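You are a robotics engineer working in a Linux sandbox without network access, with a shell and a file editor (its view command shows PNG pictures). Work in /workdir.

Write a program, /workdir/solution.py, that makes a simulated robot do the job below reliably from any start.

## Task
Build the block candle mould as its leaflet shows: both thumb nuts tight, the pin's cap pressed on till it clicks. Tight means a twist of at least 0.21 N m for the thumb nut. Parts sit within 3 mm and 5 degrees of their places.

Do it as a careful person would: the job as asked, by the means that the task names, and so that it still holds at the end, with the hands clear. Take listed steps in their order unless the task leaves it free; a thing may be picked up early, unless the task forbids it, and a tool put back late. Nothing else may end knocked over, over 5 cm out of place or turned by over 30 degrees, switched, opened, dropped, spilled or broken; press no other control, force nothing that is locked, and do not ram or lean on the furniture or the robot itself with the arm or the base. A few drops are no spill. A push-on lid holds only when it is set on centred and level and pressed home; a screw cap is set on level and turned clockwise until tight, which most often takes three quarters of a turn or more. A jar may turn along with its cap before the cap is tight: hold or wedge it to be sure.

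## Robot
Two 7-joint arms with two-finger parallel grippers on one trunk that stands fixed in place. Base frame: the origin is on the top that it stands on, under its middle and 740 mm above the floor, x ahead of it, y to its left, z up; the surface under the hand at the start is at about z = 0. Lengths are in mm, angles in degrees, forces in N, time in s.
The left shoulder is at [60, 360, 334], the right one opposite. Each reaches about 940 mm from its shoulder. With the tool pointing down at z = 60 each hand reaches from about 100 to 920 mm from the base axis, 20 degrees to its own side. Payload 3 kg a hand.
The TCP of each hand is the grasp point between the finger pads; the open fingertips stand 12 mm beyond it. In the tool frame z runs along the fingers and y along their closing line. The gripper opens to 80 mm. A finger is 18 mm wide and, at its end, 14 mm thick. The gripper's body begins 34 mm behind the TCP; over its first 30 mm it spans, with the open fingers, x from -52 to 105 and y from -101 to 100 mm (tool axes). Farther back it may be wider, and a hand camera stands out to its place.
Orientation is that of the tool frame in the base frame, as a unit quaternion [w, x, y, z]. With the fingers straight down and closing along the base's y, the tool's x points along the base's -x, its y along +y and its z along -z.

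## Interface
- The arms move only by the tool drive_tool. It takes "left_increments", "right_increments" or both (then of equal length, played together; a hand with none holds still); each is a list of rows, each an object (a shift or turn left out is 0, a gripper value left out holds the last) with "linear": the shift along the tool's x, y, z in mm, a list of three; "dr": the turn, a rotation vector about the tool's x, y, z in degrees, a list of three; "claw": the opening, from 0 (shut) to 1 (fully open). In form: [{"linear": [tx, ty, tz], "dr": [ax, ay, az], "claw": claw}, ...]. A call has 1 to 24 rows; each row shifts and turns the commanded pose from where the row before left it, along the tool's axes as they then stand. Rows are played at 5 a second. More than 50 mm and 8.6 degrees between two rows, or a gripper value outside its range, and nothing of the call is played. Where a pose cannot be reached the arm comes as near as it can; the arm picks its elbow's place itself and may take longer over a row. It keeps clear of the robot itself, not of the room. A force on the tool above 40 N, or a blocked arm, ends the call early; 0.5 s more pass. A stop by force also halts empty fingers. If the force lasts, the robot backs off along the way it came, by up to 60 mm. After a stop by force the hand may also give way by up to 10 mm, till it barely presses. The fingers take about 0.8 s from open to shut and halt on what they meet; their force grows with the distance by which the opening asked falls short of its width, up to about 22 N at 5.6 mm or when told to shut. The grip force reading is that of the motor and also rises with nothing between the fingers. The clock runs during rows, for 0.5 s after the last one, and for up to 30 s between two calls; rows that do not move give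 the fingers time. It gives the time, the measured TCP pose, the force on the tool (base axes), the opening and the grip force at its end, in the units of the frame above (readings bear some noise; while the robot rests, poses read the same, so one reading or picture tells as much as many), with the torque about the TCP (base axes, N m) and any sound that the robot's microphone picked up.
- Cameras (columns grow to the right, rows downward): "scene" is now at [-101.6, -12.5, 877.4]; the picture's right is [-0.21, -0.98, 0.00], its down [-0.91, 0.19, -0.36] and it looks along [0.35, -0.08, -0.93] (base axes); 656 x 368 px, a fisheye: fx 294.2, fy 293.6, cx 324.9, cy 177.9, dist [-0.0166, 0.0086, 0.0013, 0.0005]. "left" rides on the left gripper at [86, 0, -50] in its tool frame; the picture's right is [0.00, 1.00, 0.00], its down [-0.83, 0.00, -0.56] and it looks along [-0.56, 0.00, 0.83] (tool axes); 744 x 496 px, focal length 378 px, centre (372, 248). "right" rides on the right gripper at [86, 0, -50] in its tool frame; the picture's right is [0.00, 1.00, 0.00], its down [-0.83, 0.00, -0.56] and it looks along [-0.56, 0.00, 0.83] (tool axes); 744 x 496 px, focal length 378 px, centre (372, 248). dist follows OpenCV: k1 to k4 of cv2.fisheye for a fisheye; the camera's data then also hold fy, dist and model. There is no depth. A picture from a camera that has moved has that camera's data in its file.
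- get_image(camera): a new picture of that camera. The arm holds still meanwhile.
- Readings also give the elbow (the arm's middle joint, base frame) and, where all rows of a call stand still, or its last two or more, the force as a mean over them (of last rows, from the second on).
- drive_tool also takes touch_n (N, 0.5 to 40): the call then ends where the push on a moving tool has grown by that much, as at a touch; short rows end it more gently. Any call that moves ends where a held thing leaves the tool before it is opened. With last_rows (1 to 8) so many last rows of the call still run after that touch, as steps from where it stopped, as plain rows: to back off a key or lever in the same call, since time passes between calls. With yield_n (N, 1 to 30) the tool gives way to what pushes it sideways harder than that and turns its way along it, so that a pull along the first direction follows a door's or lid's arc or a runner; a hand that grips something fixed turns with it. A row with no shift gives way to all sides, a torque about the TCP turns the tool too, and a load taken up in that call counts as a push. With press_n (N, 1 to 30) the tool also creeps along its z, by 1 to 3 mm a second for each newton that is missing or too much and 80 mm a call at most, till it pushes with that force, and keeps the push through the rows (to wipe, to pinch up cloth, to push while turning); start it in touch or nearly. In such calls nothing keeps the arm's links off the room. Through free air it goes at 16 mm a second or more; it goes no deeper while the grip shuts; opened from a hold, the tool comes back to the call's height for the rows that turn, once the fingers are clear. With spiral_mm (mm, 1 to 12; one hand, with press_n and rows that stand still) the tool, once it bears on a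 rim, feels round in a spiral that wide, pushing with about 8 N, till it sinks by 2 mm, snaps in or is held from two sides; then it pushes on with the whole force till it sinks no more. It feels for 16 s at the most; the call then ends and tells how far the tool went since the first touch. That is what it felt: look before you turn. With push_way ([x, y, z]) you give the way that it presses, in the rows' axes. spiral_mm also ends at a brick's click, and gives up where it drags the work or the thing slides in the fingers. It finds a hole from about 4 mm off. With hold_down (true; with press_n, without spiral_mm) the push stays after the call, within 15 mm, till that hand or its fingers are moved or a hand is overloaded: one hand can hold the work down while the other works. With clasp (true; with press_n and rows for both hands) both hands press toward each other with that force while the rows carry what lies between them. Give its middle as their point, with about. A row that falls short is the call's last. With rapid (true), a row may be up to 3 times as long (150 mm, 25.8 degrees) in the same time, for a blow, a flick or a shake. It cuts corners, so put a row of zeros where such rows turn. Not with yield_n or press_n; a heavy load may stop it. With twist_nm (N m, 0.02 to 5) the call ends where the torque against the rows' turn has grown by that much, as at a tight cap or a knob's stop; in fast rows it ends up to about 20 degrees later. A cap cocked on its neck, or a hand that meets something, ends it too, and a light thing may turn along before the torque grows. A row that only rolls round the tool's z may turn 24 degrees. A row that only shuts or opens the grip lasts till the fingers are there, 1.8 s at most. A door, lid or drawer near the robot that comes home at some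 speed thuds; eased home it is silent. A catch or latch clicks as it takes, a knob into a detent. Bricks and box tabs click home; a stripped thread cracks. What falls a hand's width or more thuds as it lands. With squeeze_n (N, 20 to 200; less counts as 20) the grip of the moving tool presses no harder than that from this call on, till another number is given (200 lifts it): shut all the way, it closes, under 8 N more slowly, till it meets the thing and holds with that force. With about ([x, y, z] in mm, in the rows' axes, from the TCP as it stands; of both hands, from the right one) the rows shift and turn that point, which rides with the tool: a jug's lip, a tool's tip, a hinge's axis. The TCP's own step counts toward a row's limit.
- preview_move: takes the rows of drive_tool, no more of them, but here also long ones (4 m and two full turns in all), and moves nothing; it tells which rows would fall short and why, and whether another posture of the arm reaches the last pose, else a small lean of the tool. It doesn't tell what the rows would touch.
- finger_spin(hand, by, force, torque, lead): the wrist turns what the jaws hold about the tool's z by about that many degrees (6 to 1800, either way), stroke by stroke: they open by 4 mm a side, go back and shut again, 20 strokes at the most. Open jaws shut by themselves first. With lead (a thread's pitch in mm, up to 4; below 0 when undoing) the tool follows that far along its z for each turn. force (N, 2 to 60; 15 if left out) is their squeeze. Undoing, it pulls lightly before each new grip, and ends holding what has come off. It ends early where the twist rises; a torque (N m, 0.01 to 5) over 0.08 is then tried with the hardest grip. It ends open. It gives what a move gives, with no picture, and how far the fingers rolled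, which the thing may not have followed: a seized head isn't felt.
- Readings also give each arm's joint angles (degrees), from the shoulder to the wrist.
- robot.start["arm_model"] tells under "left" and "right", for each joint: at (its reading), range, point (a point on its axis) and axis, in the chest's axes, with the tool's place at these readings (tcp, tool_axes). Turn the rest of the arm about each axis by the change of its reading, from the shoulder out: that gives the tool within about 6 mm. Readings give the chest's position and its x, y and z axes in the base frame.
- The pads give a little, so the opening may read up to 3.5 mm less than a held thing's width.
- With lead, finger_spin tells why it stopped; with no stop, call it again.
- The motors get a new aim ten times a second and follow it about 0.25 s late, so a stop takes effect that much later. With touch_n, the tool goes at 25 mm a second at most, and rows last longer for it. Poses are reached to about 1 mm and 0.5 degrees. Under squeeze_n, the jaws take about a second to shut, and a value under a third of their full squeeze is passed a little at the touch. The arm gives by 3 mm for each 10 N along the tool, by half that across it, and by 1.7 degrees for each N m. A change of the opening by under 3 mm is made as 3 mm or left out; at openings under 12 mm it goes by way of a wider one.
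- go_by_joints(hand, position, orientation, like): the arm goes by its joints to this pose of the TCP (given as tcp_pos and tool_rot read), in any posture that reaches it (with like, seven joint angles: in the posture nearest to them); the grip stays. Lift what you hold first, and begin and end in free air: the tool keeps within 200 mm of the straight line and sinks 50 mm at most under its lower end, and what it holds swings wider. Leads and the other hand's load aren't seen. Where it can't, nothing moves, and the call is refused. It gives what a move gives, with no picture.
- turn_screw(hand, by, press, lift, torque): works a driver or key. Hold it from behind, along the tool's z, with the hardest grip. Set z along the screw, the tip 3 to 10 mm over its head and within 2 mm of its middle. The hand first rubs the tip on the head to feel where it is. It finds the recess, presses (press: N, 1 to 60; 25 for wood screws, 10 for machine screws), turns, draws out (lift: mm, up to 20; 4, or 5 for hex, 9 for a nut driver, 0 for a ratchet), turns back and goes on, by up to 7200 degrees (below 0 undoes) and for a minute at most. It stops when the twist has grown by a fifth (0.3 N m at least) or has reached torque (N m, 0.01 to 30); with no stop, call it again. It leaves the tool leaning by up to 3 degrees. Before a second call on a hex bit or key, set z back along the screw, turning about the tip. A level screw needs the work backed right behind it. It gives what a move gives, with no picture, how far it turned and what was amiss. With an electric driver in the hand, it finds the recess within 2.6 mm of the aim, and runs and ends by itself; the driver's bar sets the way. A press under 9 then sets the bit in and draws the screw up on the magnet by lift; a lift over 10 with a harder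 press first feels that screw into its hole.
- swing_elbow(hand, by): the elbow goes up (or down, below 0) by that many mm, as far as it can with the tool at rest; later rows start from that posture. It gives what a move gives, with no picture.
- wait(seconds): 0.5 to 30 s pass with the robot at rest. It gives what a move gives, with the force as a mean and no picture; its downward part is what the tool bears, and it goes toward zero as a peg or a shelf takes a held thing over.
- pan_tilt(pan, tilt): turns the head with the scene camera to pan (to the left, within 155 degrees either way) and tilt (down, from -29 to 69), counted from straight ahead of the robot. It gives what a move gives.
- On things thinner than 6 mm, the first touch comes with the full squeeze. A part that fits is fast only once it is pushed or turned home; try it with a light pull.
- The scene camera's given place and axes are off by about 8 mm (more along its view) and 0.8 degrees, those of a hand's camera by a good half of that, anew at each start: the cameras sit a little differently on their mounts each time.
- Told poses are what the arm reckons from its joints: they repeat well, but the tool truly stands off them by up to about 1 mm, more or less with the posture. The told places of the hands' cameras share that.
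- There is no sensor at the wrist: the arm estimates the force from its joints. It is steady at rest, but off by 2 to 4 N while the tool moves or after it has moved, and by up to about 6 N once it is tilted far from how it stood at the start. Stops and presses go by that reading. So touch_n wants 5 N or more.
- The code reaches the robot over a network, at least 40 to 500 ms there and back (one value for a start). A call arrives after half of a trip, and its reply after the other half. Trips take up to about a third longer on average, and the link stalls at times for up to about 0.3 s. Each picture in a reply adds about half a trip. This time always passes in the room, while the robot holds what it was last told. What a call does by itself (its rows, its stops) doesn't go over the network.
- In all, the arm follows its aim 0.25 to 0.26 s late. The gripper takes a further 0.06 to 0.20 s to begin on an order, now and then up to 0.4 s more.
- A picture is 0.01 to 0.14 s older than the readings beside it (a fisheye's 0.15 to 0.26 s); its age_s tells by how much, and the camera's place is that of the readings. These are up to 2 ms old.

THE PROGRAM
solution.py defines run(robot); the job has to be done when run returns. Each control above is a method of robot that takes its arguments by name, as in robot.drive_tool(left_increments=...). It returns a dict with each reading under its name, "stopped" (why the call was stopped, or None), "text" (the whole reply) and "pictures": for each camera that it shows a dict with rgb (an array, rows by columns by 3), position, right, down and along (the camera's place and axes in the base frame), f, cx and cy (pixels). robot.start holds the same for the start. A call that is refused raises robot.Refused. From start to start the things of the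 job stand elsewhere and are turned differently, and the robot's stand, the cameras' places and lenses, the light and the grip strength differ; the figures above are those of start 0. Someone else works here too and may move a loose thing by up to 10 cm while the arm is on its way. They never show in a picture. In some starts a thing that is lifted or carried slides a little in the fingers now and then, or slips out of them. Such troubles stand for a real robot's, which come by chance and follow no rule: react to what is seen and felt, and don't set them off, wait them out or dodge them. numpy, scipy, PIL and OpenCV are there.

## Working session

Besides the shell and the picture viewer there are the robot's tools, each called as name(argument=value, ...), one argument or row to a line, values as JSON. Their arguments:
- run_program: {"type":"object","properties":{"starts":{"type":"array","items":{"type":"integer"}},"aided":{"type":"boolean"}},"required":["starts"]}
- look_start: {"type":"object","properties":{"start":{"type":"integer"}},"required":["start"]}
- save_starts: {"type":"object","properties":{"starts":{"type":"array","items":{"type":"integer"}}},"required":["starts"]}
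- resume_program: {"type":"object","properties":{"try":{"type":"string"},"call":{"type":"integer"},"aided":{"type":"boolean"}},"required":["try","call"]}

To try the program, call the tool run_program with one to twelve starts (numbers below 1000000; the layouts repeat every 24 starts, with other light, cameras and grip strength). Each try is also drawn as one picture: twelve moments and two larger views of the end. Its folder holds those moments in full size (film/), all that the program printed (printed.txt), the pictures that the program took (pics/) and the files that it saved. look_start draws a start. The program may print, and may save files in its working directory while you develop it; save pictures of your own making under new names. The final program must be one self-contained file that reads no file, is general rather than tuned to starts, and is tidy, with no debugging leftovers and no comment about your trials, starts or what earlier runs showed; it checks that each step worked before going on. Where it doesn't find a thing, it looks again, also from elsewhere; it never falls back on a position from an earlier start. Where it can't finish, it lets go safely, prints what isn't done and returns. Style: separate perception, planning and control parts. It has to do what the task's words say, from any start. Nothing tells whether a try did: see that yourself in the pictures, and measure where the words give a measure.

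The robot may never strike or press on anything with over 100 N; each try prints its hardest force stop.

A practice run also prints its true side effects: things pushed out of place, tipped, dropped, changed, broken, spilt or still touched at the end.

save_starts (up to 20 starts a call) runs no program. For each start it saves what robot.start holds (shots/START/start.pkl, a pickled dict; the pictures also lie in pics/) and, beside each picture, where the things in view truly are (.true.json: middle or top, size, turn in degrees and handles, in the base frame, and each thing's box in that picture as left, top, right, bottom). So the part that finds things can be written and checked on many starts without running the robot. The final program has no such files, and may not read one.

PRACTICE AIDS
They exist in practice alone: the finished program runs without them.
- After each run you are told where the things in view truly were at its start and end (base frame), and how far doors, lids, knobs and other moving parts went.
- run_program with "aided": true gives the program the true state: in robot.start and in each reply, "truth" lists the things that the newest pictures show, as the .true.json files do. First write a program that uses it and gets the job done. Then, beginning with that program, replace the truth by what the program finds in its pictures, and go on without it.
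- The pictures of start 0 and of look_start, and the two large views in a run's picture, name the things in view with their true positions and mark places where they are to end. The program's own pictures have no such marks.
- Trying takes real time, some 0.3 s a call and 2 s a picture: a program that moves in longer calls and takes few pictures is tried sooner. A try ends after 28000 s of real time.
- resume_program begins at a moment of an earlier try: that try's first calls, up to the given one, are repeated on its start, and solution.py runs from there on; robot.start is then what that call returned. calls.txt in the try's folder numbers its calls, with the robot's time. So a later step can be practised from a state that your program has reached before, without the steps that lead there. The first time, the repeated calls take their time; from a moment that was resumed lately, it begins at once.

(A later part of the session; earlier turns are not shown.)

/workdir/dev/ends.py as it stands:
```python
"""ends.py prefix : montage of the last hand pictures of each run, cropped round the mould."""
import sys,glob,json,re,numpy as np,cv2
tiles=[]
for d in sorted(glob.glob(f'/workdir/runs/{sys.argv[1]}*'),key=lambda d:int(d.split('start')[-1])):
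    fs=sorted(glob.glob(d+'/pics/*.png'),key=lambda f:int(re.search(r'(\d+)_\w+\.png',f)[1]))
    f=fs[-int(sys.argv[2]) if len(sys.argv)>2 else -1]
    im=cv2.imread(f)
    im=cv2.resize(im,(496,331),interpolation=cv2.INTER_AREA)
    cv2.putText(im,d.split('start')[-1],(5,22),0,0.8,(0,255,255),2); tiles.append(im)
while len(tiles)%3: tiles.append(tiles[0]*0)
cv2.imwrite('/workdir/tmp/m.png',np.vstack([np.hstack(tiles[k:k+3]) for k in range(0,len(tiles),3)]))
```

View /workdir/tmp/m.png

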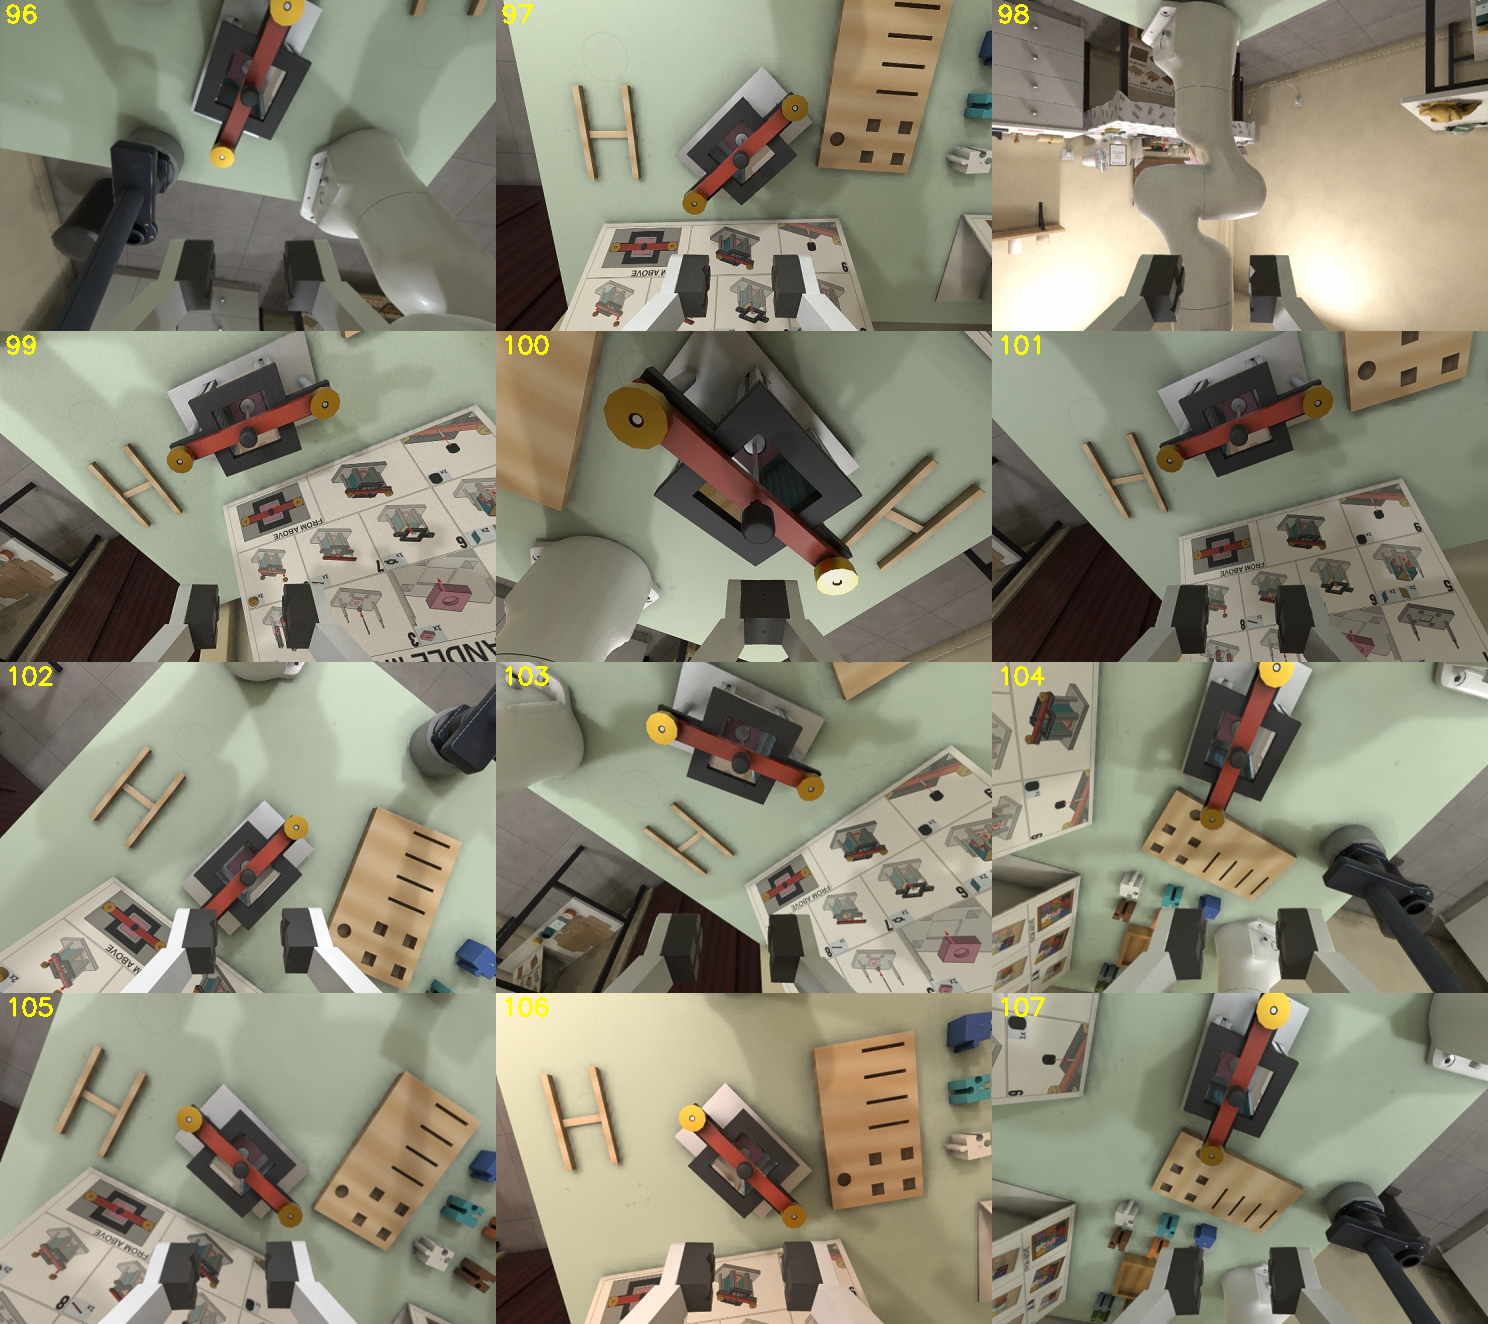

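```bash
cd /workdir && cat src/60_control.py && cat dev/m_all.py && cat dev/mk.py && python3 dev/mk.py dev/m_all.py
```

```text
# ================================================================================================
# Control
# ================================================================================================

class Link:
    """The connection to the robot. It keeps the latest readings and counts the clicks that were heard."""

    def __init__(self, robot):
        self.robot, self.readings, self.clicks = robot, robot.start, 0

    def call(self, name, **arguments):
        try:
            reply = getattr(self.robot, name)(**arguments)
        except self.robot.Refused as refusal:
            raise Refusal(f'{name} was refused: {refusal}') from None
        if 'clock' in reply:
            self.readings = reply
        sounds = ' '.join(line for line in reply['text'].splitlines() if line.startswith('heard'))
        self.clicks += 'snap' in sounds or 'click' in sounds
        return reply


def camera_pose(picture):
    pose = shift(*picture['position'])
    pose[:3, :3] = Rotation.from_matrix(np.c_[picture['right'], picture['down'], picture['along']]).as_matrix()
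    return pose


def tool_pose(readings, side):
    pose = shift(*readings[f'{side}_tcp_pos'])
    pose[:3, :3] = Rotation.from_quat(np.roll(readings[f'{side}_tool_rot'], -1)).as_matrix()
    return pose


def rows_through(poses):
    """The rows that take the tool from the first pose through the others."""
    steps = [as_step(inverse(start) @ end) for start, end in zip(poses, poses[1:])]
    return [{'linear': step[:3].tolist(), 'dr': step[3:].tolist()} for step in steps]


def claw(opening):
    return {'claw': float(np.clip(opening / 80, 0, 1))}


class Arm:
    """One arm with its gripper and its camera."""

    def __init__(self, link, side, model, told_mount):
        self.link, self.side, self.model = link, side, model
        self.told_mount, self.mount, self.zeros, self.calibrated = told_mount, told_mount, np.zeros(7), False
        self.grip = None

    def reading(self, name):
        return np.array(self.link.readings[f'{self.side}_{name}'], float)

    @property
    def posture(self):
        return self.reading('joint angles')

    @property
    def tool(self):
        """The tool's pose as told, corrected for the errors of the joints' zeros."""
        return tool_pose(self.link.readings, self.side) @ self.model.strays(self.posture, self.zeros)[0]

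    @property
    def opening(self):
        return float(self.reading('gripper_width'))

    def look(self):
        """A new picture. The tool's turn is taken from the camera's axes, which are told more finely."""
        if self.has_lost_part:
            raise Trouble(f'the fingers of the {self.side} hand have closed to {self.opening:.0f} mm')
        picture = self.link.call('get_image', camera=self.side)['pictures'][self.side]
        tool = camera_pose(picture) @ inverse(self.told_mount)
        tool[:3, 3] = self.reading('tcp_pos')
        tool = tool @ self.model.strays(self.posture, self.zeros)[0]
        view = View(picture, tool, self.mount, self.opening, self.posture)
        return view if self.grip is None else self.grip.watch(view)

    def correct(self, views):
        """Applies the calibration to pictures that were taken before it."""
        for view in views:
            view.mount = self.model.strays(view.posture, self.zeros)[0] @ self.mount

    @property
    def has_lost_part(self):
        return self.grip is not None and abs(self.opening - self.grip.opening) > min(3, self.grip.opening / 2)

    @property
    def load(self):
        """Points on the part in the hand, in the tool's frame, or None."""
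        return self.grip and carry(self.grip.pose, self.grip.thing.kind.shape.skin[::5])

    def play(self, rows, **options):
        return self.link.call('drive_tool', **{f'{self.side}_increments': rows}, **options)

    def drive(self, poses, **options):
        """Moves the tool through poses, one to a row. Gives why it was stopped, or None."""
        rows = rows_through([self.tool, *poses])
        for first in range(0, len(rows), 24):
            stopped = self.play(rows[first:first + 24], **options)['stopped']
            if stopped:
                return stopped
        return None

    def can_reach(self, poses):
        rows = rows_through([self.tool, *poses])
        return 'fall short' not in self.link.call('preview_move', **{f'{self.side}_increments': rows})['text']

    def glide(self, goal, pace=12.0, **options):
        """Moves the tool in a straight line through free air and lets it come to rest."""
        for _ in range(2):
            stopped = self.drive([*between(self.tool, goal, pace, 5), goal], **options)
            if stopped and not ('touch_n' in options and is_near(self.tool, goal, 3.5, 2)):
                raise (Trouble if self.has_lost_part else Bump)(f'the {self.side} hand was stopped: {stopped}')
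            if stopped or is_near(self.tool, goal, 2, 1.5):
                return
        if not is_near(self.tool, goal, 4, 2.5):
            raise Shortfall(f'the {self.side} hand fell short of its aim')

    def approach(self, pose, points, within=0.35):
        """Comes down onto a pose, anew till some points of the tool's frame are plumb over their aims.

        The joints stick on short steps, so each correction is made on a way up and down again.
        """
        for _ in range(6):
            miss = np.linalg.norm((carry(self.tool, points) - carry(pose, points))[:, :2], axis=1).max()
            if miss <= within:
                break
            aim = self.tool @ nudge((1 if miss > 1 else 0.7) * as_step(inverse(self.tool) @ pose))
            self.drive([shift(z=height) @ aim for height in (3, 6, 4, 2, 0)])

    def lower(self, depth, pace=2.0, **options):
        """Moves the aim straight down, or up for a depth below 0. Gives why it was stopped, or None."""
        return self.drive(between(self.tool, shift(z=-depth) @ self.tool, pace), **options)

    def sink(self, height, pace=2.0, **options):
        """Moves straight down to a height and eases off if it is held up. Gives how far above that it is."""
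        stopped = self.lower(self.tool[2, 3] - height, pace, **options)
        short = self.tool[2, 3] - height
        if short > 1.5 and not stopped:
            self.lower(1 - short)
        return short

    def feel(self, reach, force):
        """Presses down and feels round in a spiral for a hole."""
        self.play([{}] * 2, press_n=force, spiral_mm=reach, push_way=(-self.tool[2, :3]).tolist())

    def press(self, height, force):
        """Presses down in short steps, no lower than a height, till something clicks, and eases off."""
        clicks, idle, aim = self.link.clicks, self.reading('wrist_force')[2], self.tool[2, 3]
        while self.link.clicks == clicks and self.reading('wrist_force')[2] - idle < force and aim > height - 25:
            aim -= 1.2
            if self.lower(1.2):
                return
            if self.tool[2, 3] < height:
                break
        self.lower(min(aim - self.tool[2, 3], 0), 4)

    def haul(self, step):
        """Drags what the hand holds along a level step, till the fingers ride up on it. Gives how far it went."""
        start, aim, grip, idle = self.tool, self.tool[:3, 3], self.opening, self.reading('wrist_force')
        for _ in range(16):
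            gone, force = (self.tool - start)[:3, 3], self.reading('wrist_force') - idle
            left = (step - gone) * [1, 1, 0]
            if left @ unit(step) < 3 or self.opening < grip - 3 or np.linalg.norm(force) > 27 or gone[2] > 2.5:
                break
            move = 4 * unit(left) + UP * np.clip(force[2] / 5, 0, 1)
            if self.drive(between(self.tool, shift(*move) @ self.tool, 2)):
                aim = self.tool[:3, 3]
                break
            aim = aim + move
        self.drive([shift(*self.tool[:3, 3] - aim) @ self.tool])
        return (self.tool - start)[:3, 3] * [1, 1, 0]

    def drag(self, step):
        """Bears lightly on what lies under the fingertips and slides it through a level step. Gives how far."""
        self.sink(self.tool[2, 3] - 12, touch_n=6)
        start = self.tool
        self.drive(between(start, shift(*step) @ start, 4), press_n=8, push_way=(-start[2, :3]).tolist())
        return (self.tool - start)[:3, 3] * [1, 1, 0]

    def swing(self, posture):
        pose = self.model.frames(posture)[-1][0]
        quaternion = np.roll(Rotation.from_matrix(pose[:3, :3]).as_quat(), 1)
        reply = self.link.call('go_by_joints', hand=self.side, position=pose[:3, 3].tolist(),
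                               orientation=quaternion.tolist(), like=posture.tolist())
        if reply['stopped']:
            raise Trouble(f'the {self.side} arm was stopped: {reply["stopped"]}')

    def open(self, opening):
        self.play([claw(opening), {}])

    def shut(self):
        self.open(0)


class Wrench:
    """Turns a nut with the hardest grip, stroke by stroke, from the pose that the hand has."""

    def __init__(self, arm, axis, opening):
        self.arm, self.axis, self.start, self.opening = arm, axis, arm.tool, opening
        self.push = 0.0  # the force on the hand at the end of the last turn

    def stroke(self, angle=STROKE, **options):
        """Grips, turns clockwise, lets go and turns back. Gives whether a twist ended the turn."""
        arm, poses = self.arm, stroke_poses(self.axis, self.start, angle)
        poses = [shift(z=-down) @ pose for down, pose in zip(np.linspace(0, 0.7, len(poses)), poses)]
        if not is_near(arm.tool, self.start, 1.8, 2):
            arm.glide(self.start)
        stopped = arm.play([claw(0), *rows_through(poses)], **options)['stopped']
        width, self.push = arm.opening, np.linalg.norm(arm.reading('wrist_force'))
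        log('  stroke', options, stopped, width, round(self.push), round(yaw_of(self.start @ inverse(arm.tool))))
        if stopped:
            poses = [*stroke_poses(self.axis, self.start, yaw_of(self.start @ inverse(arm.tool)))[:-1], arm.tool]
        arm.play([claw(self.opening), *rows_through(poses[::-1])])
        if self.push > 22 or abs(width - 26.5) > 3:
            raise Trouble(f'the grip on a nut was {width:.0f} mm wide and pushed with {self.push:.0f} N')
        return bool(stopped)

    def tighten(self, gap, twist):
        """Runs the nut down through a gap and draws it on till the fingers slip. Gives whether it took the twist."""
        for _ in range(int((min(gap, THREAD) - 1.2) / LEAD * 360 / STROKE)):
            self.stroke()
        felt = []
        while len(felt) < 24 and sum(felt[-4:]) < 3:
            felt.append(self.stroke(twist_nm=twist))
        for _ in range(3):
            self.stroke(0.6 * STROKE)
            if self.push > 10:  # the fingers roll off the nut, and would drag the mould along
                break
        return sum(felt[-4:]) >= 3

    def undo(self):
        """Turns a nut that has caught its thread back, till a light pull lifts it off. It stays in the grip."""
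        arm, poses = self.arm, stroke_poses(self.axis, self.start, -STROKE / 2)
        for _ in range(12):
            arm.play([claw(0), *rows_through(poses)])
            if not arm.lower(-10, 1, touch_n=7):
                return arm.glide(shift(z=10) @ self.start)
            arm.open(self.opening)
            arm.glide(self.start)
        raise Trouble('a nut does not come off its stud')


class Pilot:
    """Takes the arms through free air and along routes. One arm works while the other is parked."""

    def __init__(self, arms, planner):
        self.arms, self.planner, self.working, self.route = arms, planner, arms['right'], None

    def begin(self):
        for arm in self.arms.values():
            arm.glide(shift(-60, 0, max(400 - arm.tool[2, 3], 0)) @ arm.tool, pace=30)
        self.arms['left'].swing(PARKED['left'])

    def park(self):
        self.travel(self.working, PARKED[self.working.side])

    def travel(self, arm, posture):
        if self.working is not arm:
            self.park()
            self.working = arm
        start = arm.posture
        way = self.planner.way(arm.side, start, posture, arm.load)
        if way is None:
            raise Refusal(f'there is no free way for the {arm.side} arm')
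        for end in way:
            for stage in np.linspace(start, end, int(np.abs(end - start)[:6].max() / 70) + 2)[1:]:
                self.swing(arm, start, stage)
                start = stage

    def swing(self, arm, start, end, splits=2):
        """A swing by the joints. One that the robot refuses is made in halves."""
        try:
            arm.swing(end)
        except Refusal:
            if not splits:
                raise
            self.swing(arm, start, (start + end) / 2, splits - 1)
            self.swing(arm, (start + end) / 2, end, splits - 1)

    def enter(self, route):
        """Goes to a route's gate and has the robot check the way down from there and up again."""
        arm, way = self.arms[route.side], [route.above, route.lifted, route.work, *route.stroke[::-4][::-1]]
        try:
            self.travel(arm, route.posture)
            arm.play([{}])
            if not arm.can_reach([*way, *way[-2::-1], route.gate]):
                raise Refusal(f'the {arm.side} arm would fall short on its way down')
        except Refusal:
            self.planner.refused.append(route)
            raise
        self.route = route

    def leave(self, until='gate'):
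        """Goes straight up and then back along the route that was entered, if any."""
        arm, route = self.working, self.route
        if route is not None:
            stages = [(shift(z=route.lifted[2, 3] - arm.tool[2, 3]) @ arm.tool, 6), (route.above, 12)]
            for goal, pace in stages + [(route.gate, 20)] * (until == 'gate'):
                if goal is route.gate or arm.tool[2, 3] < goal[2, 3] - 3:
                    with contextlib.suppress(Shortfall):
                        arm.glide(goal, pace)
            if until == 'gate':
                self.route = None
def dev_main(b, st):
    b.build()
"""mk.py main_file [run_dir checkpoint_tag] : builds a dev solution.py"""
import sys,glob,pickle,base64,zlib
src=''.join(open(f).read() for f in sorted(glob.glob('/workdir/src/*.py')))
res,call='',0
if len(sys.argv)>2:
    raw=open(f'{sys.argv[2]}/cp_{sys.argv[3]}.pkl','rb').read(); res=base64.b64encode(zlib.compress(raw)).decode(); call=pickle.loads(raw)['call']; print('resume',sys.argv[2].split('/')[-1],'call',call)
open('/workdir/solution.py','w').write(src+f'\n\nRESUME={res!r}\nRESUME_CALL={call}\n'+open('/workdir/dev/harness.py').read()+open(sys.argv[1]).read())
```

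run_program(
  starts=[108,109,110,111,112,113,114,115,116,117,118,119],
  aided=true,
)

```text
start 108: the program ran to its end; ended at 1832 s after 946 calls; force stops 0; side effects: none; picture: runs/056_start108/film.png
truly, at the start (base frame, mm): mould base middle [387.0, -308.0, 69.0], turned 99.0 degrees; wick pin middle [338.0, -134.0, 64.0], turned 89.0 degrees; corner post middle [364.0, -33.0, 55.0], turned -91.0 degrees; corner post middle [364.0, -83.0, 55.0], turned -91.0 degrees; corner post middle [314.0, -32.0, 55.0], turned -91.0 degrees; corner post middle [314.0, -82.0, 55.0], turned -91.0 degrees; fluted mould wall middle [264.0, -56.0, 48.0], turned -91.0 degrees; fluted mould wall middle [226.0, -56.0, 48.0], turned -91.0 degrees; smooth mould wall middle [188.0, -55.0, 48.0], turned -91.0 degrees; smooth mould wall middle [150.0, -55.0, 48.0], turned -91.0 degrees; top frame middle [408.0, -535.0, 17.0], turned -102.0 degrees; centring bar middle [322.0, -517.0, 16.0], turned -102.0 degrees; thumb nut middle [207.0, -232.0, 7.0], turned 6.0 degrees; frame rest middle [382.0, -530.0, 6.0], turned -102.0 degrees; mould leaflet middle [607.0, -305.0, 133.0], turned -86.0 degrees; white interlocking candle middle [405.0, 48.0, 17.0], turned -85.0 degrees
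truly, at the end (base frame, mm): mould base middle [387.0, -308.0, 69.0], turned 99.0 degrees; mould pad middle [387.0, -309.0, 24.0], turned -81.0 degrees; wick pin middle [387.0, -309.0, 85.0], turned 54.0 degrees; corner post middle [428.0, -338.0, 57.0], turned 99.0 degrees; corner post middle [357.0, -349.0, 57.0], turned -81.0 degrees; corner post middle [417.0, -267.0, 57.0], turned -81.0 degrees; corner post middle [346.0, -278.0, 57.0], turned -171.0 degrees; fluted mould wall middle [381.0, -273.0, 64.0], turned -171.0 degrees; fluted mould wall middle [392.0, -344.0, 64.0], turned -171.0 degrees; smooth mould wall middle [422.0, -302.0, 64.0], turned 99.0 degrees; smooth mould wall middle [351.0, -313.0, 64.0], turned -81.0 degrees; top frame middle [387.0, -308.0, 112.0], turned 99.0 degrees; centring bar middle [387.0, -308.0, 121.0], turned 99.0 degrees; thumb nut middle [375.0, -231.0, 132.0], turned 130.0 degrees; thumb nut middle [399.0, -385.0, 132.0], turned -25.0 degrees
truly, parts that move: light switch rocker turns from -7 (shut) to 7 (open) degrees: 7 at the start, 7 to 7 on the way, 7 at the end
Trouble: the cap is not seen where it should be.
The cap is found 97 mm from where it was thought to be, tilted by 0 degrees.
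The mould is built.

start 109: the program ran to its end; ended at 1610 s after 908 calls; force stops 0; side effects: none; picture: runs/056_start109/film.png
truly, at the start (base frame, mm): mould base middle [191.0, -74.0, 69.0], turned 15.0 degrees; mould pad middle [352.0, -73.0, 7.0], turned 59.0 degrees; corner post middle [316.0, 225.0, 55.0], turned -74.0 degrees; corner post middle [330.0, 176.0, 55.0], turned -74.0 degrees; corner post middle [268.0, 211.0, 55.0], turned -74.0 degrees; corner post middle [281.0, 163.0, 55.0], turned -74.0 degrees; fluted mould wall middle [227.0, 174.0, 48.0], turned -74.0 degrees; fluted mould wall middle [190.0, 164.0, 48.0], turned -74.0 degrees; smooth mould wall middle [153.0, 153.0, 48.0], turned -74.0 degrees; smooth mould wall middle [117.0, 143.0, 48.0], turned -74.0 degrees; top frame middle [357.0, -283.0, 17.0], turned -96.0 degrees; centring bar middle [269.0, -274.0, 16.0], turned -96.0 degrees; thumb nut middle [355.0, -150.0, 7.0], turned -19.0 degrees; thumb nut middle [202.0, -245.0, 7.0], turned 32.0 degrees; mould leaflet middle [565.0, -19.0, 133.0], turned -89.0 degrees; light switch rocker middle [735.0, -200.0, 453.0], turned to 7.0 degrees (shut -7.0, open 7.0)
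truly, at the end (base frame, mm): mould base middle [190.0, -74.0, 69.0], turned 14.0 degrees; mould pad middle [190.0, -74.0, 24.0], turned 105.0 degrees; wick pin middle [191.0, -74.0, 85.0], turned 30.0 degrees; corner post middle [146.0, -48.0, 57.0], turned 104.0 degrees; corner post middle [164.0, -118.0, 57.0], turned -166.0 degrees; fluted mould wall middle [225.0, -65.0, 64.0], turned 104.0 degrees; fluted mould wall middle [156.0, -84.0, 64.0], turned -76.0 degrees; smooth mould wall middle [199.0, -109.0, 64.0], turned 15.0 degrees; top frame middle [191.0, -75.0, 112.0], turned 14.0 degrees; centring bar middle [191.0, -75.0, 121.0], turned -166.0 degrees; thumb nut middle [114.0, -93.0, 132.0], turned 162.0 degrees; thumb nut middle [266.0, -55.0, 132.0], turned -88.0 degrees
truly, parts that move: light switch rocker turns from -7 (shut) to 7 (open) degrees: 7 at the start, 7 to 7 on the way, 7 at the end
The mould is built.

start 110: the program ran to its end; ended at 1861 s after 870 calls; force stops 0; side effects: none; picture: runs/056_start110/film.png
truly, at the start (base frame, mm): mould base middle [304.0, -81.0, 69.0], turned -91.0 degrees; mould pad middle [447.0, -26.0, 7.0], turned 42.0 degrees; corner post middle [461.0, 165.0, 55.0], turned -93.0 degrees; corner post middle [459.0, 115.0, 55.0], turned -93.0 degrees; corner post middle [411.0, 168.0, 55.0], turned -93.0 degrees; corner post middle [409.0, 118.0, 55.0], turned -93.0 degrees; fluted mould wall middle [360.0, 145.0, 48.0], turned -93.0 degrees; fluted mould wall middle [322.0, 147.0, 48.0], turned -93.0 degrees; smooth mould wall middle [284.0, 149.0, 48.0], turned -93.0 degrees; smooth mould wall middle [246.0, 151.0, 48.0], turned -93.0 degrees; top frame middle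 [454.0, -288.0, 17.0], turned -82.0 degrees; centring bar middle [367.0, -299.0, 16.0], turned -82.0 degrees; thumb nut middle [47.0, -212.0, 7.0], turned -95.0 degrees; thumb nut middle [266.0, -306.0, 7.0], turned 30.0 degrees; frame rest middle [428.0, -291.0, 6.0], turned -82.0 degrees; white interlocking candle middle [405.0, 248.0, 17.0], turned -85.0 degrees
truly, at the end (base frame, mm): mould base middle [304.0, -81.0, 69.0], turned -92.0 degrees; mould pad middle [305.0, -81.0, 24.0], turned 179.0 degrees; wick pin middle [305.0, -80.0, 85.0], turned 133.0 degrees; corner post middle [339.0, -118.0, 57.0], turned -92.0 degrees; corner post middle [269.0, -44.0, 57.0], turned 178.0 degrees; corner post middle [267.0, -116.0, 57.0], turned 180.0 degrees; fluted mould wall middle [304.0, -117.0, 64.0], turned -2.0 degrees; smooth mould wall middle [268.0, -79.0, 64.0], turned -92.0 degrees; smooth mould wall middle [340.0, -81.0, 64.0], turned 88.0 degrees; top frame middle [304.0, -81.0, 112.0], turned -92.0 degrees; centring bar middle [305.0, -80.0, 121.0], turned -91.0 degrees; thumb nut middle [306.0, -3.0, 132.0], turned 99.0 degrees; thumb nut middle [302.0, -158.0, 132.0], turned 149.0 degrees; pin cap middle [305.0, -80.0, 144.0], turned 154.0 degrees
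truly, parts that move: light switch rocker turns from -7 (shut) to 7 (open) degrees: 7 at the start, 7 to 7 on the way, 7 at the end
Trouble: there is no free way for the left arm.
The mould is built.

start 111: the program ran to its end; ended at 1839 s after 1024 calls; force stops 0; side effects: none; picture: runs/056_start111/film.png
truly, at the start (base frame, mm): mould base middle [326.0, -393.0, 69.0], turned -131.0 degrees; wick pin middle [415.0, -224.0, 64.0], turned 90.0 degrees; corner post middle [441.0, -122.0, 55.0], turned -90.0 degrees; corner post middle [440.0, -172.0, 55.0], turned -90.0 degrees; corner post middle [391.0, -122.0, 55.0], turned -90.0 degrees; corner post middle [390.0, -172.0, 55.0], turned -90.0 degrees; fluted mould wall middle [340.0, -147.0, 48.0], turned -90.0 degrees; fluted mould wall middle [302.0, -147.0, 48.0], turned -90.0 degrees; smooth mould wall middle [264.0, -147.0, 48.0], turned -90.0 degrees; smooth mould wall middle [226.0, -147.0, 48.0], turned -90.0 degrees; top frame middle [434.0, -652.0, 17.0], turned -92.0 degrees; centring bar middle [346.0, -649.0, 16.0], turned -92.0 degrees; puzzle leaflet middle [604.0, 190.0, 133.0], turned -90.0 degrees; mould leaflet middle [615.0, -412.0, 133.0], turned -94.0 degrees; white interlocking candle middle [405.0, -52.0, 17.0], turned -85.0 degrees; frame rest middle [408.0, -651.0, 6.0], turned -92.0 degrees
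truly, at the end (base frame, mm): mould base middle [364.0, -406.0, 69.0], turned -128.0 degrees; mould pad middle [364.0, -406.0, 24.0], turned -128.0 degrees; wick pin middle [364.0, -406.0, 85.0], turned -37.0 degrees; corner post middle [370.0, -456.0, 57.0], turned -39.0 degrees; corner post middle [415.0, -400.0, 57.0], turned 142.0 degrees; corner post middle [358.0, -355.0, 57.0], turned -39.0 degrees; corner post middle [314.0, -411.0, 57.0], turned 142.0 degrees; fluted mould wall middle [386.0, -378.0, 64.0], turned -38.0 degrees; fluted mould wall middle [342.0, -433.0, 64.0], turned -39.0 degrees; smooth mould wall middle [392.0, -428.0, 64.0], turned -129.0 degrees; smooth mould wall middle [336.0, -384.0, 64.0], turned -129.0 degrees; top frame middle [364.0, -407.0, 112.0], turned 52.0 degrees; centring bar middle [365.0, -406.0, 121.0], turned 52.0 degrees; thumb nut middle [412.0, -345.0, 132.0], turned 65.0 degrees; thumb nut middle [316.0, -467.0, 132.0], turned 9.0 degrees; pin cap middle [364.0, -406.0, 144.0], turned 144.0 degrees
truly, parts that move: light switch rocker turns from -7 (shut) to 7 (open) degrees: 7 at the start, 7 to 7 on the way, 7 at the end
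Trouble: the pad is not seen where it should be.
The pad is found 88 mm from where it was thought to be, tilted by 0 degrees.
The mould is built.

start 112: the program ran to its end; ended at 1830 s after 899 calls; force stops 0; side effects: none; picture: runs/056_start112/film.png
truly, at the start (base frame, mm): mould base middle [309.0, -168.0, 69.0], turned -83.0 degrees; mould pad middle [227.0, -415.0, 7.0], turned 166.0 degrees; corner post middle [368.0, 99.0, 55.0], turned -99.0 degrees; corner post middle [360.0, 50.0, 55.0], turned -99.0 degrees; corner post middle [319.0, 107.0, 55.0], turned -99.0 degrees; corner post middle [310.0, 58.0, 55.0], turned -99.0 degrees; fluted mould wall middle [265.0, 90.0, 48.0], turned -99.0 degrees; fluted mould wall middle [228.0, 97.0, 48.0], turned -99.0 degrees; smooth mould wall middle [190.0, 103.0, 48.0], turned -99.0 degrees; smooth mould wall middle [153.0, 109.0, 48.0], turned -99.0 degrees; top frame middle [424.0, -393.0, 17.0], turned -95.0 degrees; centring bar middle [337.0, -385.0, 16.0], turned -95.0 degrees; thumb nut middle [444.0, -138.0, 7.0], turned -71.0 degrees; thumb nut middle [136.0, -204.0, 7.0], turned -50.0 degrees; pin cap middle [422.0, -219.0, 8.0], turned -17.0 degrees; mould leaflet middle [627.0, -244.0, 133.0], turned -91.0 degrees
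truly, at the end (base frame, mm): mould base middle [309.0, -168.0, 69.0], turned -84.0 degrees; mould pad middle [310.0, -168.0, 24.0], turned -174.0 degrees; wick pin middle [309.0, -168.0, 85.0], turned 36.0 degrees; corner post middle [269.0, -137.0, 57.0], turned -174.0 degrees; corner post middle [341.0, -129.0, 57.0], turned -174.0 degrees; corner post middle [277.0, -208.0, 57.0], turned -173.0 degrees; corner post middle [349.0, -200.0, 57.0], turned 97.0 degrees; fluted mould wall middle [305.0, -133.0, 64.0], turned 6.0 degrees; smooth mould wall middle [345.0, -164.0, 64.0], turned -84.0 degrees; smooth mould wall middle [273.0, -172.0, 64.0], turned -84.0 degrees; top frame middle [310.0, -168.0, 112.0], turned 96.0 degrees; centring bar middle [310.0, -168.0, 121.0], turned 96.0 degrees; thumb nut middle [318.0, -246.0, 132.0], turned -140.0 degrees; thumb nut middle [301.0, -91.0, 132.0], turned -163.0 degrees
truly, parts that move: light switch rocker turns from -7 (shut) to 7 (open) degrees: 7 at the start, 7 to 7 on the way, 7 at the end
The mould is built.

start 113: the program ran to its end; ended at 1685 s after 909 calls; force stops 0; side effects: none; picture: runs/056_start113/film.png
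truly, at the start (base frame, mm): mould base middle [295.0, -106.0, 69.0], turned -95.0 degrees; mould pad middle [419.0, -54.0, 7.0], turned -73.0 degrees; corner post middle [419.0, 160.0, 55.0], turned -93.0 degrees; corner post middle [417.0, 110.0, 55.0], turned -93.0 degrees; corner post middle [369.0, 162.0, 55.0], turned -93.0 degrees; corner post middle [367.0, 112.0, 55.0], turned -93.0 degrees; fluted mould wall middle [318.0, 139.0, 48.0], turned -93.0 degrees; fluted mould wall middle [280.0, 141.0, 48.0], turned -93.0 degrees; smooth mould wall middle [242.0, 142.0, 48.0], turned -93.0 degrees; smooth mould wall middle [204.0, 144.0, 48.0], turned -93.0 degrees; top frame middle [411.0, -316.0, 17.0], turned -90.0 degrees; centring bar middle [323.0, -316.0, 16.0], turned -90.0 degrees; thumb nut middle [51.0, -125.0, 7.0], turned -175.0 degrees; thumb nut middle [273.0, -413.0, 7.0], turned -178.0 degrees; mould leaflet middle [601.0, -212.0, 133.0], turned -95.0 degrees; frame rest middle [385.0, -316.0, 6.0], turned -90.0 degrees
truly, at the end (base frame, mm): mould base middle [294.0, -105.0, 69.0], turned -95.0 degrees; mould pad middle [295.0, -105.0, 24.0], turned -95.0 degrees; wick pin middle [294.0, -105.0, 85.0], turned 107.0 degrees; corner post middle [327.0, -144.0, 57.0], turned 85.0 degrees; corner post middle [333.0, -72.0, 57.0], turned 86.0 degrees; corner post middle [261.0, -66.0, 57.0], turned 175.0 degrees; corner post middle [255.0, -138.0, 57.0], turned 85.0 degrees; fluted mould wall middle [298.0, -69.0, 64.0], turned -4.0 degrees; smooth mould wall middle [330.0, -108.0, 64.0], turned 85.0 degrees; smooth mould wall middle [259.0, -103.0, 64.0], turned -95.0 degrees; top frame middle [295.0, -105.0, 112.0], turned 85.0 degrees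; centring bar middle [294.0, -105.0, 121.0], turned -95.0 degrees; thumb nut middle [301.0, -27.0, 132.0], turned -104.0 degrees; thumb nut middle [288.0, -183.0, 132.0], turned -155.0 degrees; pin cap middle [294.0, -105.0, 144.0], turned 112.0 degrees
truly, parts that move: light switch rocker turns from -7 (shut) to 7 (open) degrees: 7 at the start, 7 to 7 on the way, 7 at the end
The mould is built.

start 114: the program ran to its end; ended at 1855 s after 955 calls; force stops 0; side effects: none; picture: runs/056_start114/film.png
truly, at the start (base frame, mm): mould base middle [255.0, -106.0, 69.0], turned 61.0 degrees; mould pad middle [417.0, -164.0, 7.0], turned 3.0 degrees; corner post middle [348.0, 162.0, 55.0], turned -96.0 degrees; corner post middle [342.0, 112.0, 55.0], turned -96.0 degrees; corner post middle [298.0, 167.0, 55.0], turned -96.0 degrees; corner post middle [293.0, 117.0, 55.0], turned -96.0 degrees; fluted mould wall middle [246.0, 147.0, 48.0], turned -96.0 degrees; fluted mould wall middle [208.0, 151.0, 48.0], turned -96.0 degrees; smooth mould wall middle [170.0, 155.0, 48.0], turned -96.0 degrees; smooth mould wall middle [132.0, 159.0, 48.0], turned -96.0 degrees; top frame middle [405.0, -340.0, 17.0], turned -99.0 degrees; centring bar middle [318.0, -326.0, 16.0], turned -99.0 degrees; thumb nut middle [169.0, -251.0, 7.0], turned 92.0 degrees; pin cap middle [440.0, -68.0, 8.0], turned -111.0 degrees; puzzle leaflet middle [604.0, 490.0, 133.0], turned -90.0 degrees; frame rest middle [379.0, -336.0, 6.0], turned -99.0 degrees
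truly, at the end (base frame, mm): mould base middle [257.0, -106.0, 69.0], turned 60.0 degrees; mould pad middle [257.0, -107.0, 24.0], turned -120.0 degrees; wick pin middle [258.0, -106.0, 85.0], turned 0.0 degrees; corner post middle [270.0, -155.0, 57.0], turned 150.0 degrees; corner post middle [208.0, -120.0, 57.0], turned -120.0 degrees; corner post middle [243.0, -57.0, 57.0], turned -120.0 degrees; fluted mould wall middle [239.0, -138.0, 64.0], turned -30.0 degrees; smooth mould wall middle [225.0, -89.0, 64.0], turned 60.0 degrees; top frame middle [257.0, -106.0, 112.0], turned -119.0 degrees; centring bar middle [257.0, -106.0, 121.0], turned -120.0 degrees; thumb nut middle [218.0, -174.0, 132.0], turned 43.0 degrees; thumb nut middle [295.0, -39.0, 132.0], turned 57.0 degrees
truly, parts that move: light switch rocker turns from -7 (shut) to 7 (open) degrees: 7 at the start, 7 to 7 on the way, 7 at the end
The mould is built.

start 115: the program ran to its end; ended at 1906 s after 891 calls; force stops 0; side effects: none; picture: runs/056_start115/film.png
truly, at the start (base frame, mm): mould base middle [349.0, -123.0, 69.0], turned -29.0 degrees; mould pad middle [164.0, -139.0, 7.0], turned -25.0 degrees; corner post middle [330.0, 150.0, 55.0], turned -91.0 degrees; corner post middle [330.0, 100.0, 55.0], turned -91.0 degrees; corner post middle [280.0, 151.0, 55.0], turned -91.0 degrees; corner post middle [280.0, 101.0, 55.0], turned -91.0 degrees; fluted mould wall middle [230.0, 127.0, 48.0], turned -91.0 degrees; fluted mould wall middle [192.0, 127.0, 48.0], turned -91.0 degrees; smooth mould wall middle [154.0, 128.0, 48.0], turned -91.0 degrees; smooth mould wall middle [116.0, 128.0, 48.0], turned -91.0 degrees; top frame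 middle [402.0, -344.0, 17.0], turned -86.0 degrees; centring bar middle [315.0, -350.0, 16.0], turned -86.0 degrees; thumb nut middle [185.0, -240.0, 7.0], turned 87.0 degrees; frame rest middle [376.0, -346.0, 6.0], turned -86.0 degrees; mould leaflet middle [618.0, -142.0, 133.0], turned -95.0 degrees; light switch rocker middle [785.0, -250.0, 453.0], turned to 7.0 degrees (shut -7.0, open 7.0)
truly, at the end (base frame, mm): mould base middle [349.0, -123.0, 69.0], turned -28.0 degrees; mould pad middle [349.0, -123.0, 24.0], turned -118.0 degrees; wick pin middle [348.0, -123.0, 85.0], turned 152.0 degrees; corner post middle [397.0, -109.0, 57.0], turned -28.0 degrees; corner post middle [301.0, -138.0, 57.0], turned -119.0 degrees; corner post middle [334.0, -75.0, 57.0], turned -29.0 degrees; corner post middle [364.0, -172.0, 57.0], turned -28.0 degrees; fluted mould wall middle [318.0, -106.0, 64.0], turned 62.0 degrees; fluted mould wall middle [381.0, -140.0, 64.0], turned -118.0 degrees; smooth mould wall middle [366.0, -91.0, 64.0], turned 152.0 degrees; smooth mould wall middle [332.0, -156.0, 64.0], turned 152.0 degrees; top frame middle [349.0, -123.0, 112.0], turned 152.0 degrees; centring bar middle [349.0, -123.0, 121.0], turned -28.0 degrees; thumb nut middle [418.0, -160.0, 132.0], turned -121.0 degrees; thumb nut middle [280.0, -87.0, 132.0], turned -123.0 degrees; pin cap middle [348.0, -123.0, 144.0], turned 22.0 degrees
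truly, parts that move: light switch rocker turns from -7 (shut) to 7 (open) degrees: 7 at the start, 7 to 7 on the way, 7 at the end
The mould is built.

start 116: the program ran to its end; ended at 1647 s after 943 calls; force stops 0; side effects: none; picture: runs/056_start116/film.png
truly, at the start (base frame, mm): mould base middle [308.0, -413.0, 69.0], turned -169.0 degrees; wick pin middle [340.0, -227.0, 64.0], turned 94.0 degrees; corner post middle [358.0, -123.0, 55.0], turned -86.0 degrees; corner post middle [362.0, -173.0, 55.0], turned -86.0 degrees; corner post middle [308.0, -127.0, 55.0], turned -86.0 degrees; corner post middle [312.0, -177.0, 55.0], turned -86.0 degrees; fluted mould wall middle [260.0, -155.0, 48.0], turned -86.0 degrees; fluted mould wall middle [222.0, -158.0, 48.0], turned -86.0 degrees; smooth mould wall middle [184.0, -161.0, 48.0], turned -86.0 degrees; smooth mould wall middle [146.0, -163.0, 48.0], turned -86.0 degrees; top frame middle [440.0, -628.0, 17.0], turned -88.0 degrees; centring bar middle [352.0, -631.0, 16.0], turned -88.0 degrees; thumb nut middle [472.0, -444.0, 7.0], turned -165.0 degrees; white interlocking candle middle [405.0, -52.0, 17.0], turned -85.0 degrees; brown interlocking candle middle [405.0, 40.0, 17.0], turned -96.0 degrees; puzzle leaflet middle [604.0, 190.0, 133.0], turned -90.0 degrees
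truly, at the end (base frame, mm): mould base middle [342.0, -440.0, 69.0], turned -168.0 degrees; mould pad middle [342.0, -440.0, 24.0], turned 12.0 degrees; wick pin middle [343.0, -440.0, 85.0], turned 80.0 degrees; corner post middle [314.0, -483.0, 57.0], turned -168.0 degrees; corner post middle [384.0, -468.0, 57.0], turned 12.0 degrees; corner post middle [369.0, -398.0, 57.0], turned -78.0 degrees; corner post middle [299.0, -413.0, 57.0], turned 102.0 degrees; fluted mould wall middle [377.0, -433.0, 64.0], turned -78.0 degrees; fluted mould wall middle [307.0, -448.0, 64.0], turned -78.0 degrees; smooth mould wall middle [350.0, -475.0, 64.0], turned -168.0 degrees; smooth mould wall middle [335.0, -405.0, 64.0], turned 12.0 degrees; top frame middle [342.0, -440.0, 112.0], turned 12.0 degrees; centring bar middle [342.0, -441.0, 121.0], turned 12.0 degrees; thumb nut middle [418.0, -424.0, 132.0], turned -25.0 degrees; thumb nut middle [266.0, -457.0, 132.0], turned 123.0 degrees; pin cap middle [343.0, -440.0, 144.0], turned -135.0 degrees
truly, parts that move: light switch rocker turns from -7 (shut) to 7 (open) degrees: 7 at the start, 7 to 7 on the way, 7 at the end
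The mould is built.

start 117: the program ran to its end; ended at 1991 s after 972 calls; force stops 0; side effects: none; picture: runs/056_start117/film.png
truly, at the start (base frame, mm): mould base middle [349.0, -392.0, 69.0], turned -180.0 degrees; wick pin middle [435.0, -266.0, 64.0], turned 95.0 degrees; corner post middle [450.0, -162.0, 55.0], turned -85.0 degrees; corner post middle [455.0, -212.0, 55.0], turned -85.0 degrees; corner post middle [400.0, -167.0, 55.0], turned -85.0 degrees; corner post middle [405.0, -217.0, 55.0], turned -85.0 degrees; fluted mould wall middle [353.0, -197.0, 48.0], turned -85.0 degrees; fluted mould wall middle [315.0, -200.0, 48.0], turned -85.0 degrees; smooth mould wall middle [277.0, -204.0, 48.0], turned -85.0 degrees; smooth mould wall middle [240.0, -207.0, 48.0], turned -85.0 degrees; top frame middle [430.0, -621.0, 17.0], turned -86.0 degrees; centring bar middle [343.0, -628.0, 16.0], turned -86.0 degrees; pin cap middle [313.0, -483.0, 8.0], turned -157.0 degrees; mould leaflet middle [614.0, -367.0, 133.0], turned -95.0 degrees; puzzle leaflet middle [604.0, 190.0, 133.0], turned -90.0 degrees; parts block middle [352.0, -223.0, 9.0], turned -85.0 degrees
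truly, at the end (base frame, mm): mould base middle [349.0, -393.0, 69.0], turned 180.0 degrees; mould pad middle [350.0, -393.0, 24.0], turned 90.0 degrees; wick pin middle [349.0, -393.0, 85.0], turned 111.0 degrees; corner post middle [385.0, -428.0, 57.0], turned 180.0 degrees; corner post middle [313.0, -428.0, 57.0], turned -180.0 degrees; corner post middle [313.0, -356.0, 57.0], turned 0.0 degrees; corner post middle [385.0, -356.0, 57.0], turned -90.0 degrees; fluted mould wall middle [385.0, -392.0, 64.0], turned -90.0 degrees; fluted mould wall middle [313.0, -392.0, 64.0], turned -89.0 degrees; smooth mould wall middle [349.0, -429.0, 64.0], turned 180.0 degrees; smooth mould wall middle [349.0, -356.0, 64.0], turned 0.0 degrees; top frame middle [350.0, -393.0, 113.0], turned 0.0 degrees; centring bar middle [350.0, -393.0, 122.0], turned 0.0 degrees; thumb nut middle [427.0, -393.0, 132.0], turned 85.0 degrees; thumb nut middle [271.0, -393.0, 134.0], turned 38.0 degrees; pin cap middle [500.0, -390.0, 8.0], turned -28.0 degrees
truly, parts that move: light switch rocker turns from -7 (shut) to 7 (open) degrees: 7 at the start, 7 to 7 on the way, 7 at the end
Trouble: the right hand was stopped: stopped in row 5 (right hand): the held thing left the tool; the commanded pose is now the measured one.
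The pad is no longer in the fingers.
The pad is found 26 mm from where it was thought to be, tilted by 0 degrees.
Trouble: there is no free way for the right arm.
Trouble: a nut stands 2.2 mm over the bar and took its twist.
Trouble: a nut stands 2.2 mm over the bar and took its twist.
Trouble: the right hand was stopped: stopped in row 9 (right hand): the held thing left the tool; the commanded pose is now the measured one.
The cap is no longer in the fingers.
The cap is found 167 mm from where it was thought to be, tilted by 0 degrees.
Trouble: neither arm has a way to take the cap to its place.
Trouble: neither arm has a way to take the cap to its place.
Trouble: neither arm has a way to take the cap to its place.
Giving up: one step has failed too often.
Not done: the cap is not in its place.

start 118: the program ran to its end; ended at 1541 s after 878 calls; force stops 0; side effects: none; picture: runs/056_start118/film.png
truly, at the start (base frame, mm): mould base middle [178.0, -53.0, 69.0], turned 126.0 degrees; mould pad middle [369.0, 9.0, 7.0], turned 93.0 degrees; corner post middle [448.0, 230.0, 55.0], turned -91.0 degrees; corner post middle [447.0, 180.0, 55.0], turned -91.0 degrees; corner post middle [398.0, 231.0, 55.0], turned -91.0 degrees; corner post middle [397.0, 181.0, 55.0], turned -91.0 degrees; fluted mould wall middle [348.0, 207.0, 48.0], turned -91.0 degrees; fluted mould wall middle [310.0, 208.0, 48.0], turned -91.0 degrees; smooth mould wall middle [272.0, 208.0, 48.0], turned -91.0 degrees; smooth mould wall middle [234.0, 209.0, 48.0], turned -91.0 degrees; top frame middle [421.0, -280.0, 17.0], turned -90.0 degrees; centring bar middle [333.0, -280.0, 16.0], turned -90.0 degrees; thumb nut middle [216.0, -362.0, 7.0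], turned 165.0 degrees; thumb nut middle [235.0, -201.0, 7.0], turned 177.0 degrees; mould leaflet middle [602.0, 7.0, 133.0], turned -86.0 degrees; white interlocking candle middle [405.0, 298.0, 17.0], turned -85.0 degrees
truly, at the end (base frame, mm): mould base middle [178.0, -53.0, 69.0], turned 126.0 degrees; mould pad middle [178.0, -54.0, 24.0], turned 126.0 degrees; wick pin middle [178.0, -54.0, 85.0], turned -174.0 degrees; corner post middle [186.0, -3.0, 57.0], turned 126.0 degrees; corner post middle [228.0, -61.0, 57.0], turned -54.0 degrees; corner post middle [170.0, -103.0, 57.0], turned -144.0 degrees; corner post middle [127.0, -45.0, 57.0], turned 36.0 degrees; fluted mould wall middle [199.0, -82.0, 64.0], turned 36.0 degrees; fluted mould wall middle [157.0, -25.0, 64.0], turned -145.0 degrees; smooth mould wall middle [207.0, -32.0, 64.0], turned -54.0 degrees; smooth mould wall middle [149.0, -74.0, 64.0], turned 126.0 degrees; top frame middle [178.0, -53.0, 112.0], turned -54.0 degrees; centring bar middle [178.0, -53.0, 121.0], turned -54.0 degrees; thumb nut middle [132.0, 10.0, 132.0], turned 55.0 degrees; thumb nut middle [224.0, -116.0, 132.0], turned -177.0 degrees
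The mould is built.

start 119: the program ran to its end; ended at 1719 s after 885 calls; force stops 0; side effects: none; picture: runs/056_start119/film.png
truly, at the start (base frame, mm): mould base middle [329.0, -36.0, 69.0], turned -90.0 degrees; mould pad middle [160.0, 36.0, 7.0], turned 160.0 degrees; corner post middle [423.0, 232.0, 55.0], turned -90.0 degrees; corner post middle [423.0, 182.0, 55.0], turned -90.0 degrees; corner post middle [373.0, 232.0, 55.0], turned -90.0 degrees; corner post middle [373.0, 182.0, 55.0], turned -90.0 degrees; fluted mould wall middle [323.0, 206.0, 48.0], turned -90.0 degrees; fluted mould wall middle [285.0, 206.0, 48.0], turned -90.0 degrees; smooth mould wall middle [247.0, 206.0, 48.0], turned -90.0 degrees; smooth mould wall middle [209.0, 205.0, 48.0], turned -90.0 degrees; top frame middle [358.0, -277.0, 17.0], turned -99.0 degrees; centring bar middle [271.0, -263.0, 16.0], turned -99.0 degrees; thumb nut middle [456.0, -176.0, 7.0], turned -110.0 degrees; thumb nut middle [163.0, -105.0, 7.0], turned 133.0 degrees; mould leaflet middle [614.0, -164.0, 133.0], turned -90.0 degrees; light switch rocker middle [785.0, -200.0, 453.0], turned to 7.0 degrees (shut -7.0, open 7.0)
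truly, at the end (base frame, mm): mould base middle [329.0, -37.0, 69.0], turned -90.0 degrees; corner post middle [293.0, -1.0, 57.0], turned -91.0 degrees; corner post middle [293.0, -72.0, 57.0], turned -88.0 degrees; smooth mould wall middle [293.0, -37.0, 64.0], turned -90.0 degrees; smooth mould wall middle [364.0, -37.0, 64.0], turned -90.0 degrees; top frame middle [328.0, -37.0, 112.0], turned -90.0 degrees; centring bar middle [328.0, -37.0, 121.0], turned -90.0 degrees; thumb nut middle [329.0, -115.0, 132.0], turned -30.0 degrees; thumb nut middle [329.0, 41.0, 132.0], turned -164.0 degrees
truly, parts that move: light switch rocker turns from -7 (shut) to 7 (open) degrees: 7 at the start, 7 to 7 on the way, 7 at the end
Trouble: the right arm was stopped: stopped (right hand): the held thing left the tool; the commanded pose is now the measured one.
The post is no longer in the fingers.
The post is found 81 mm from where it was thought to be, tilted by 90 degrees.
The mould is built.
```

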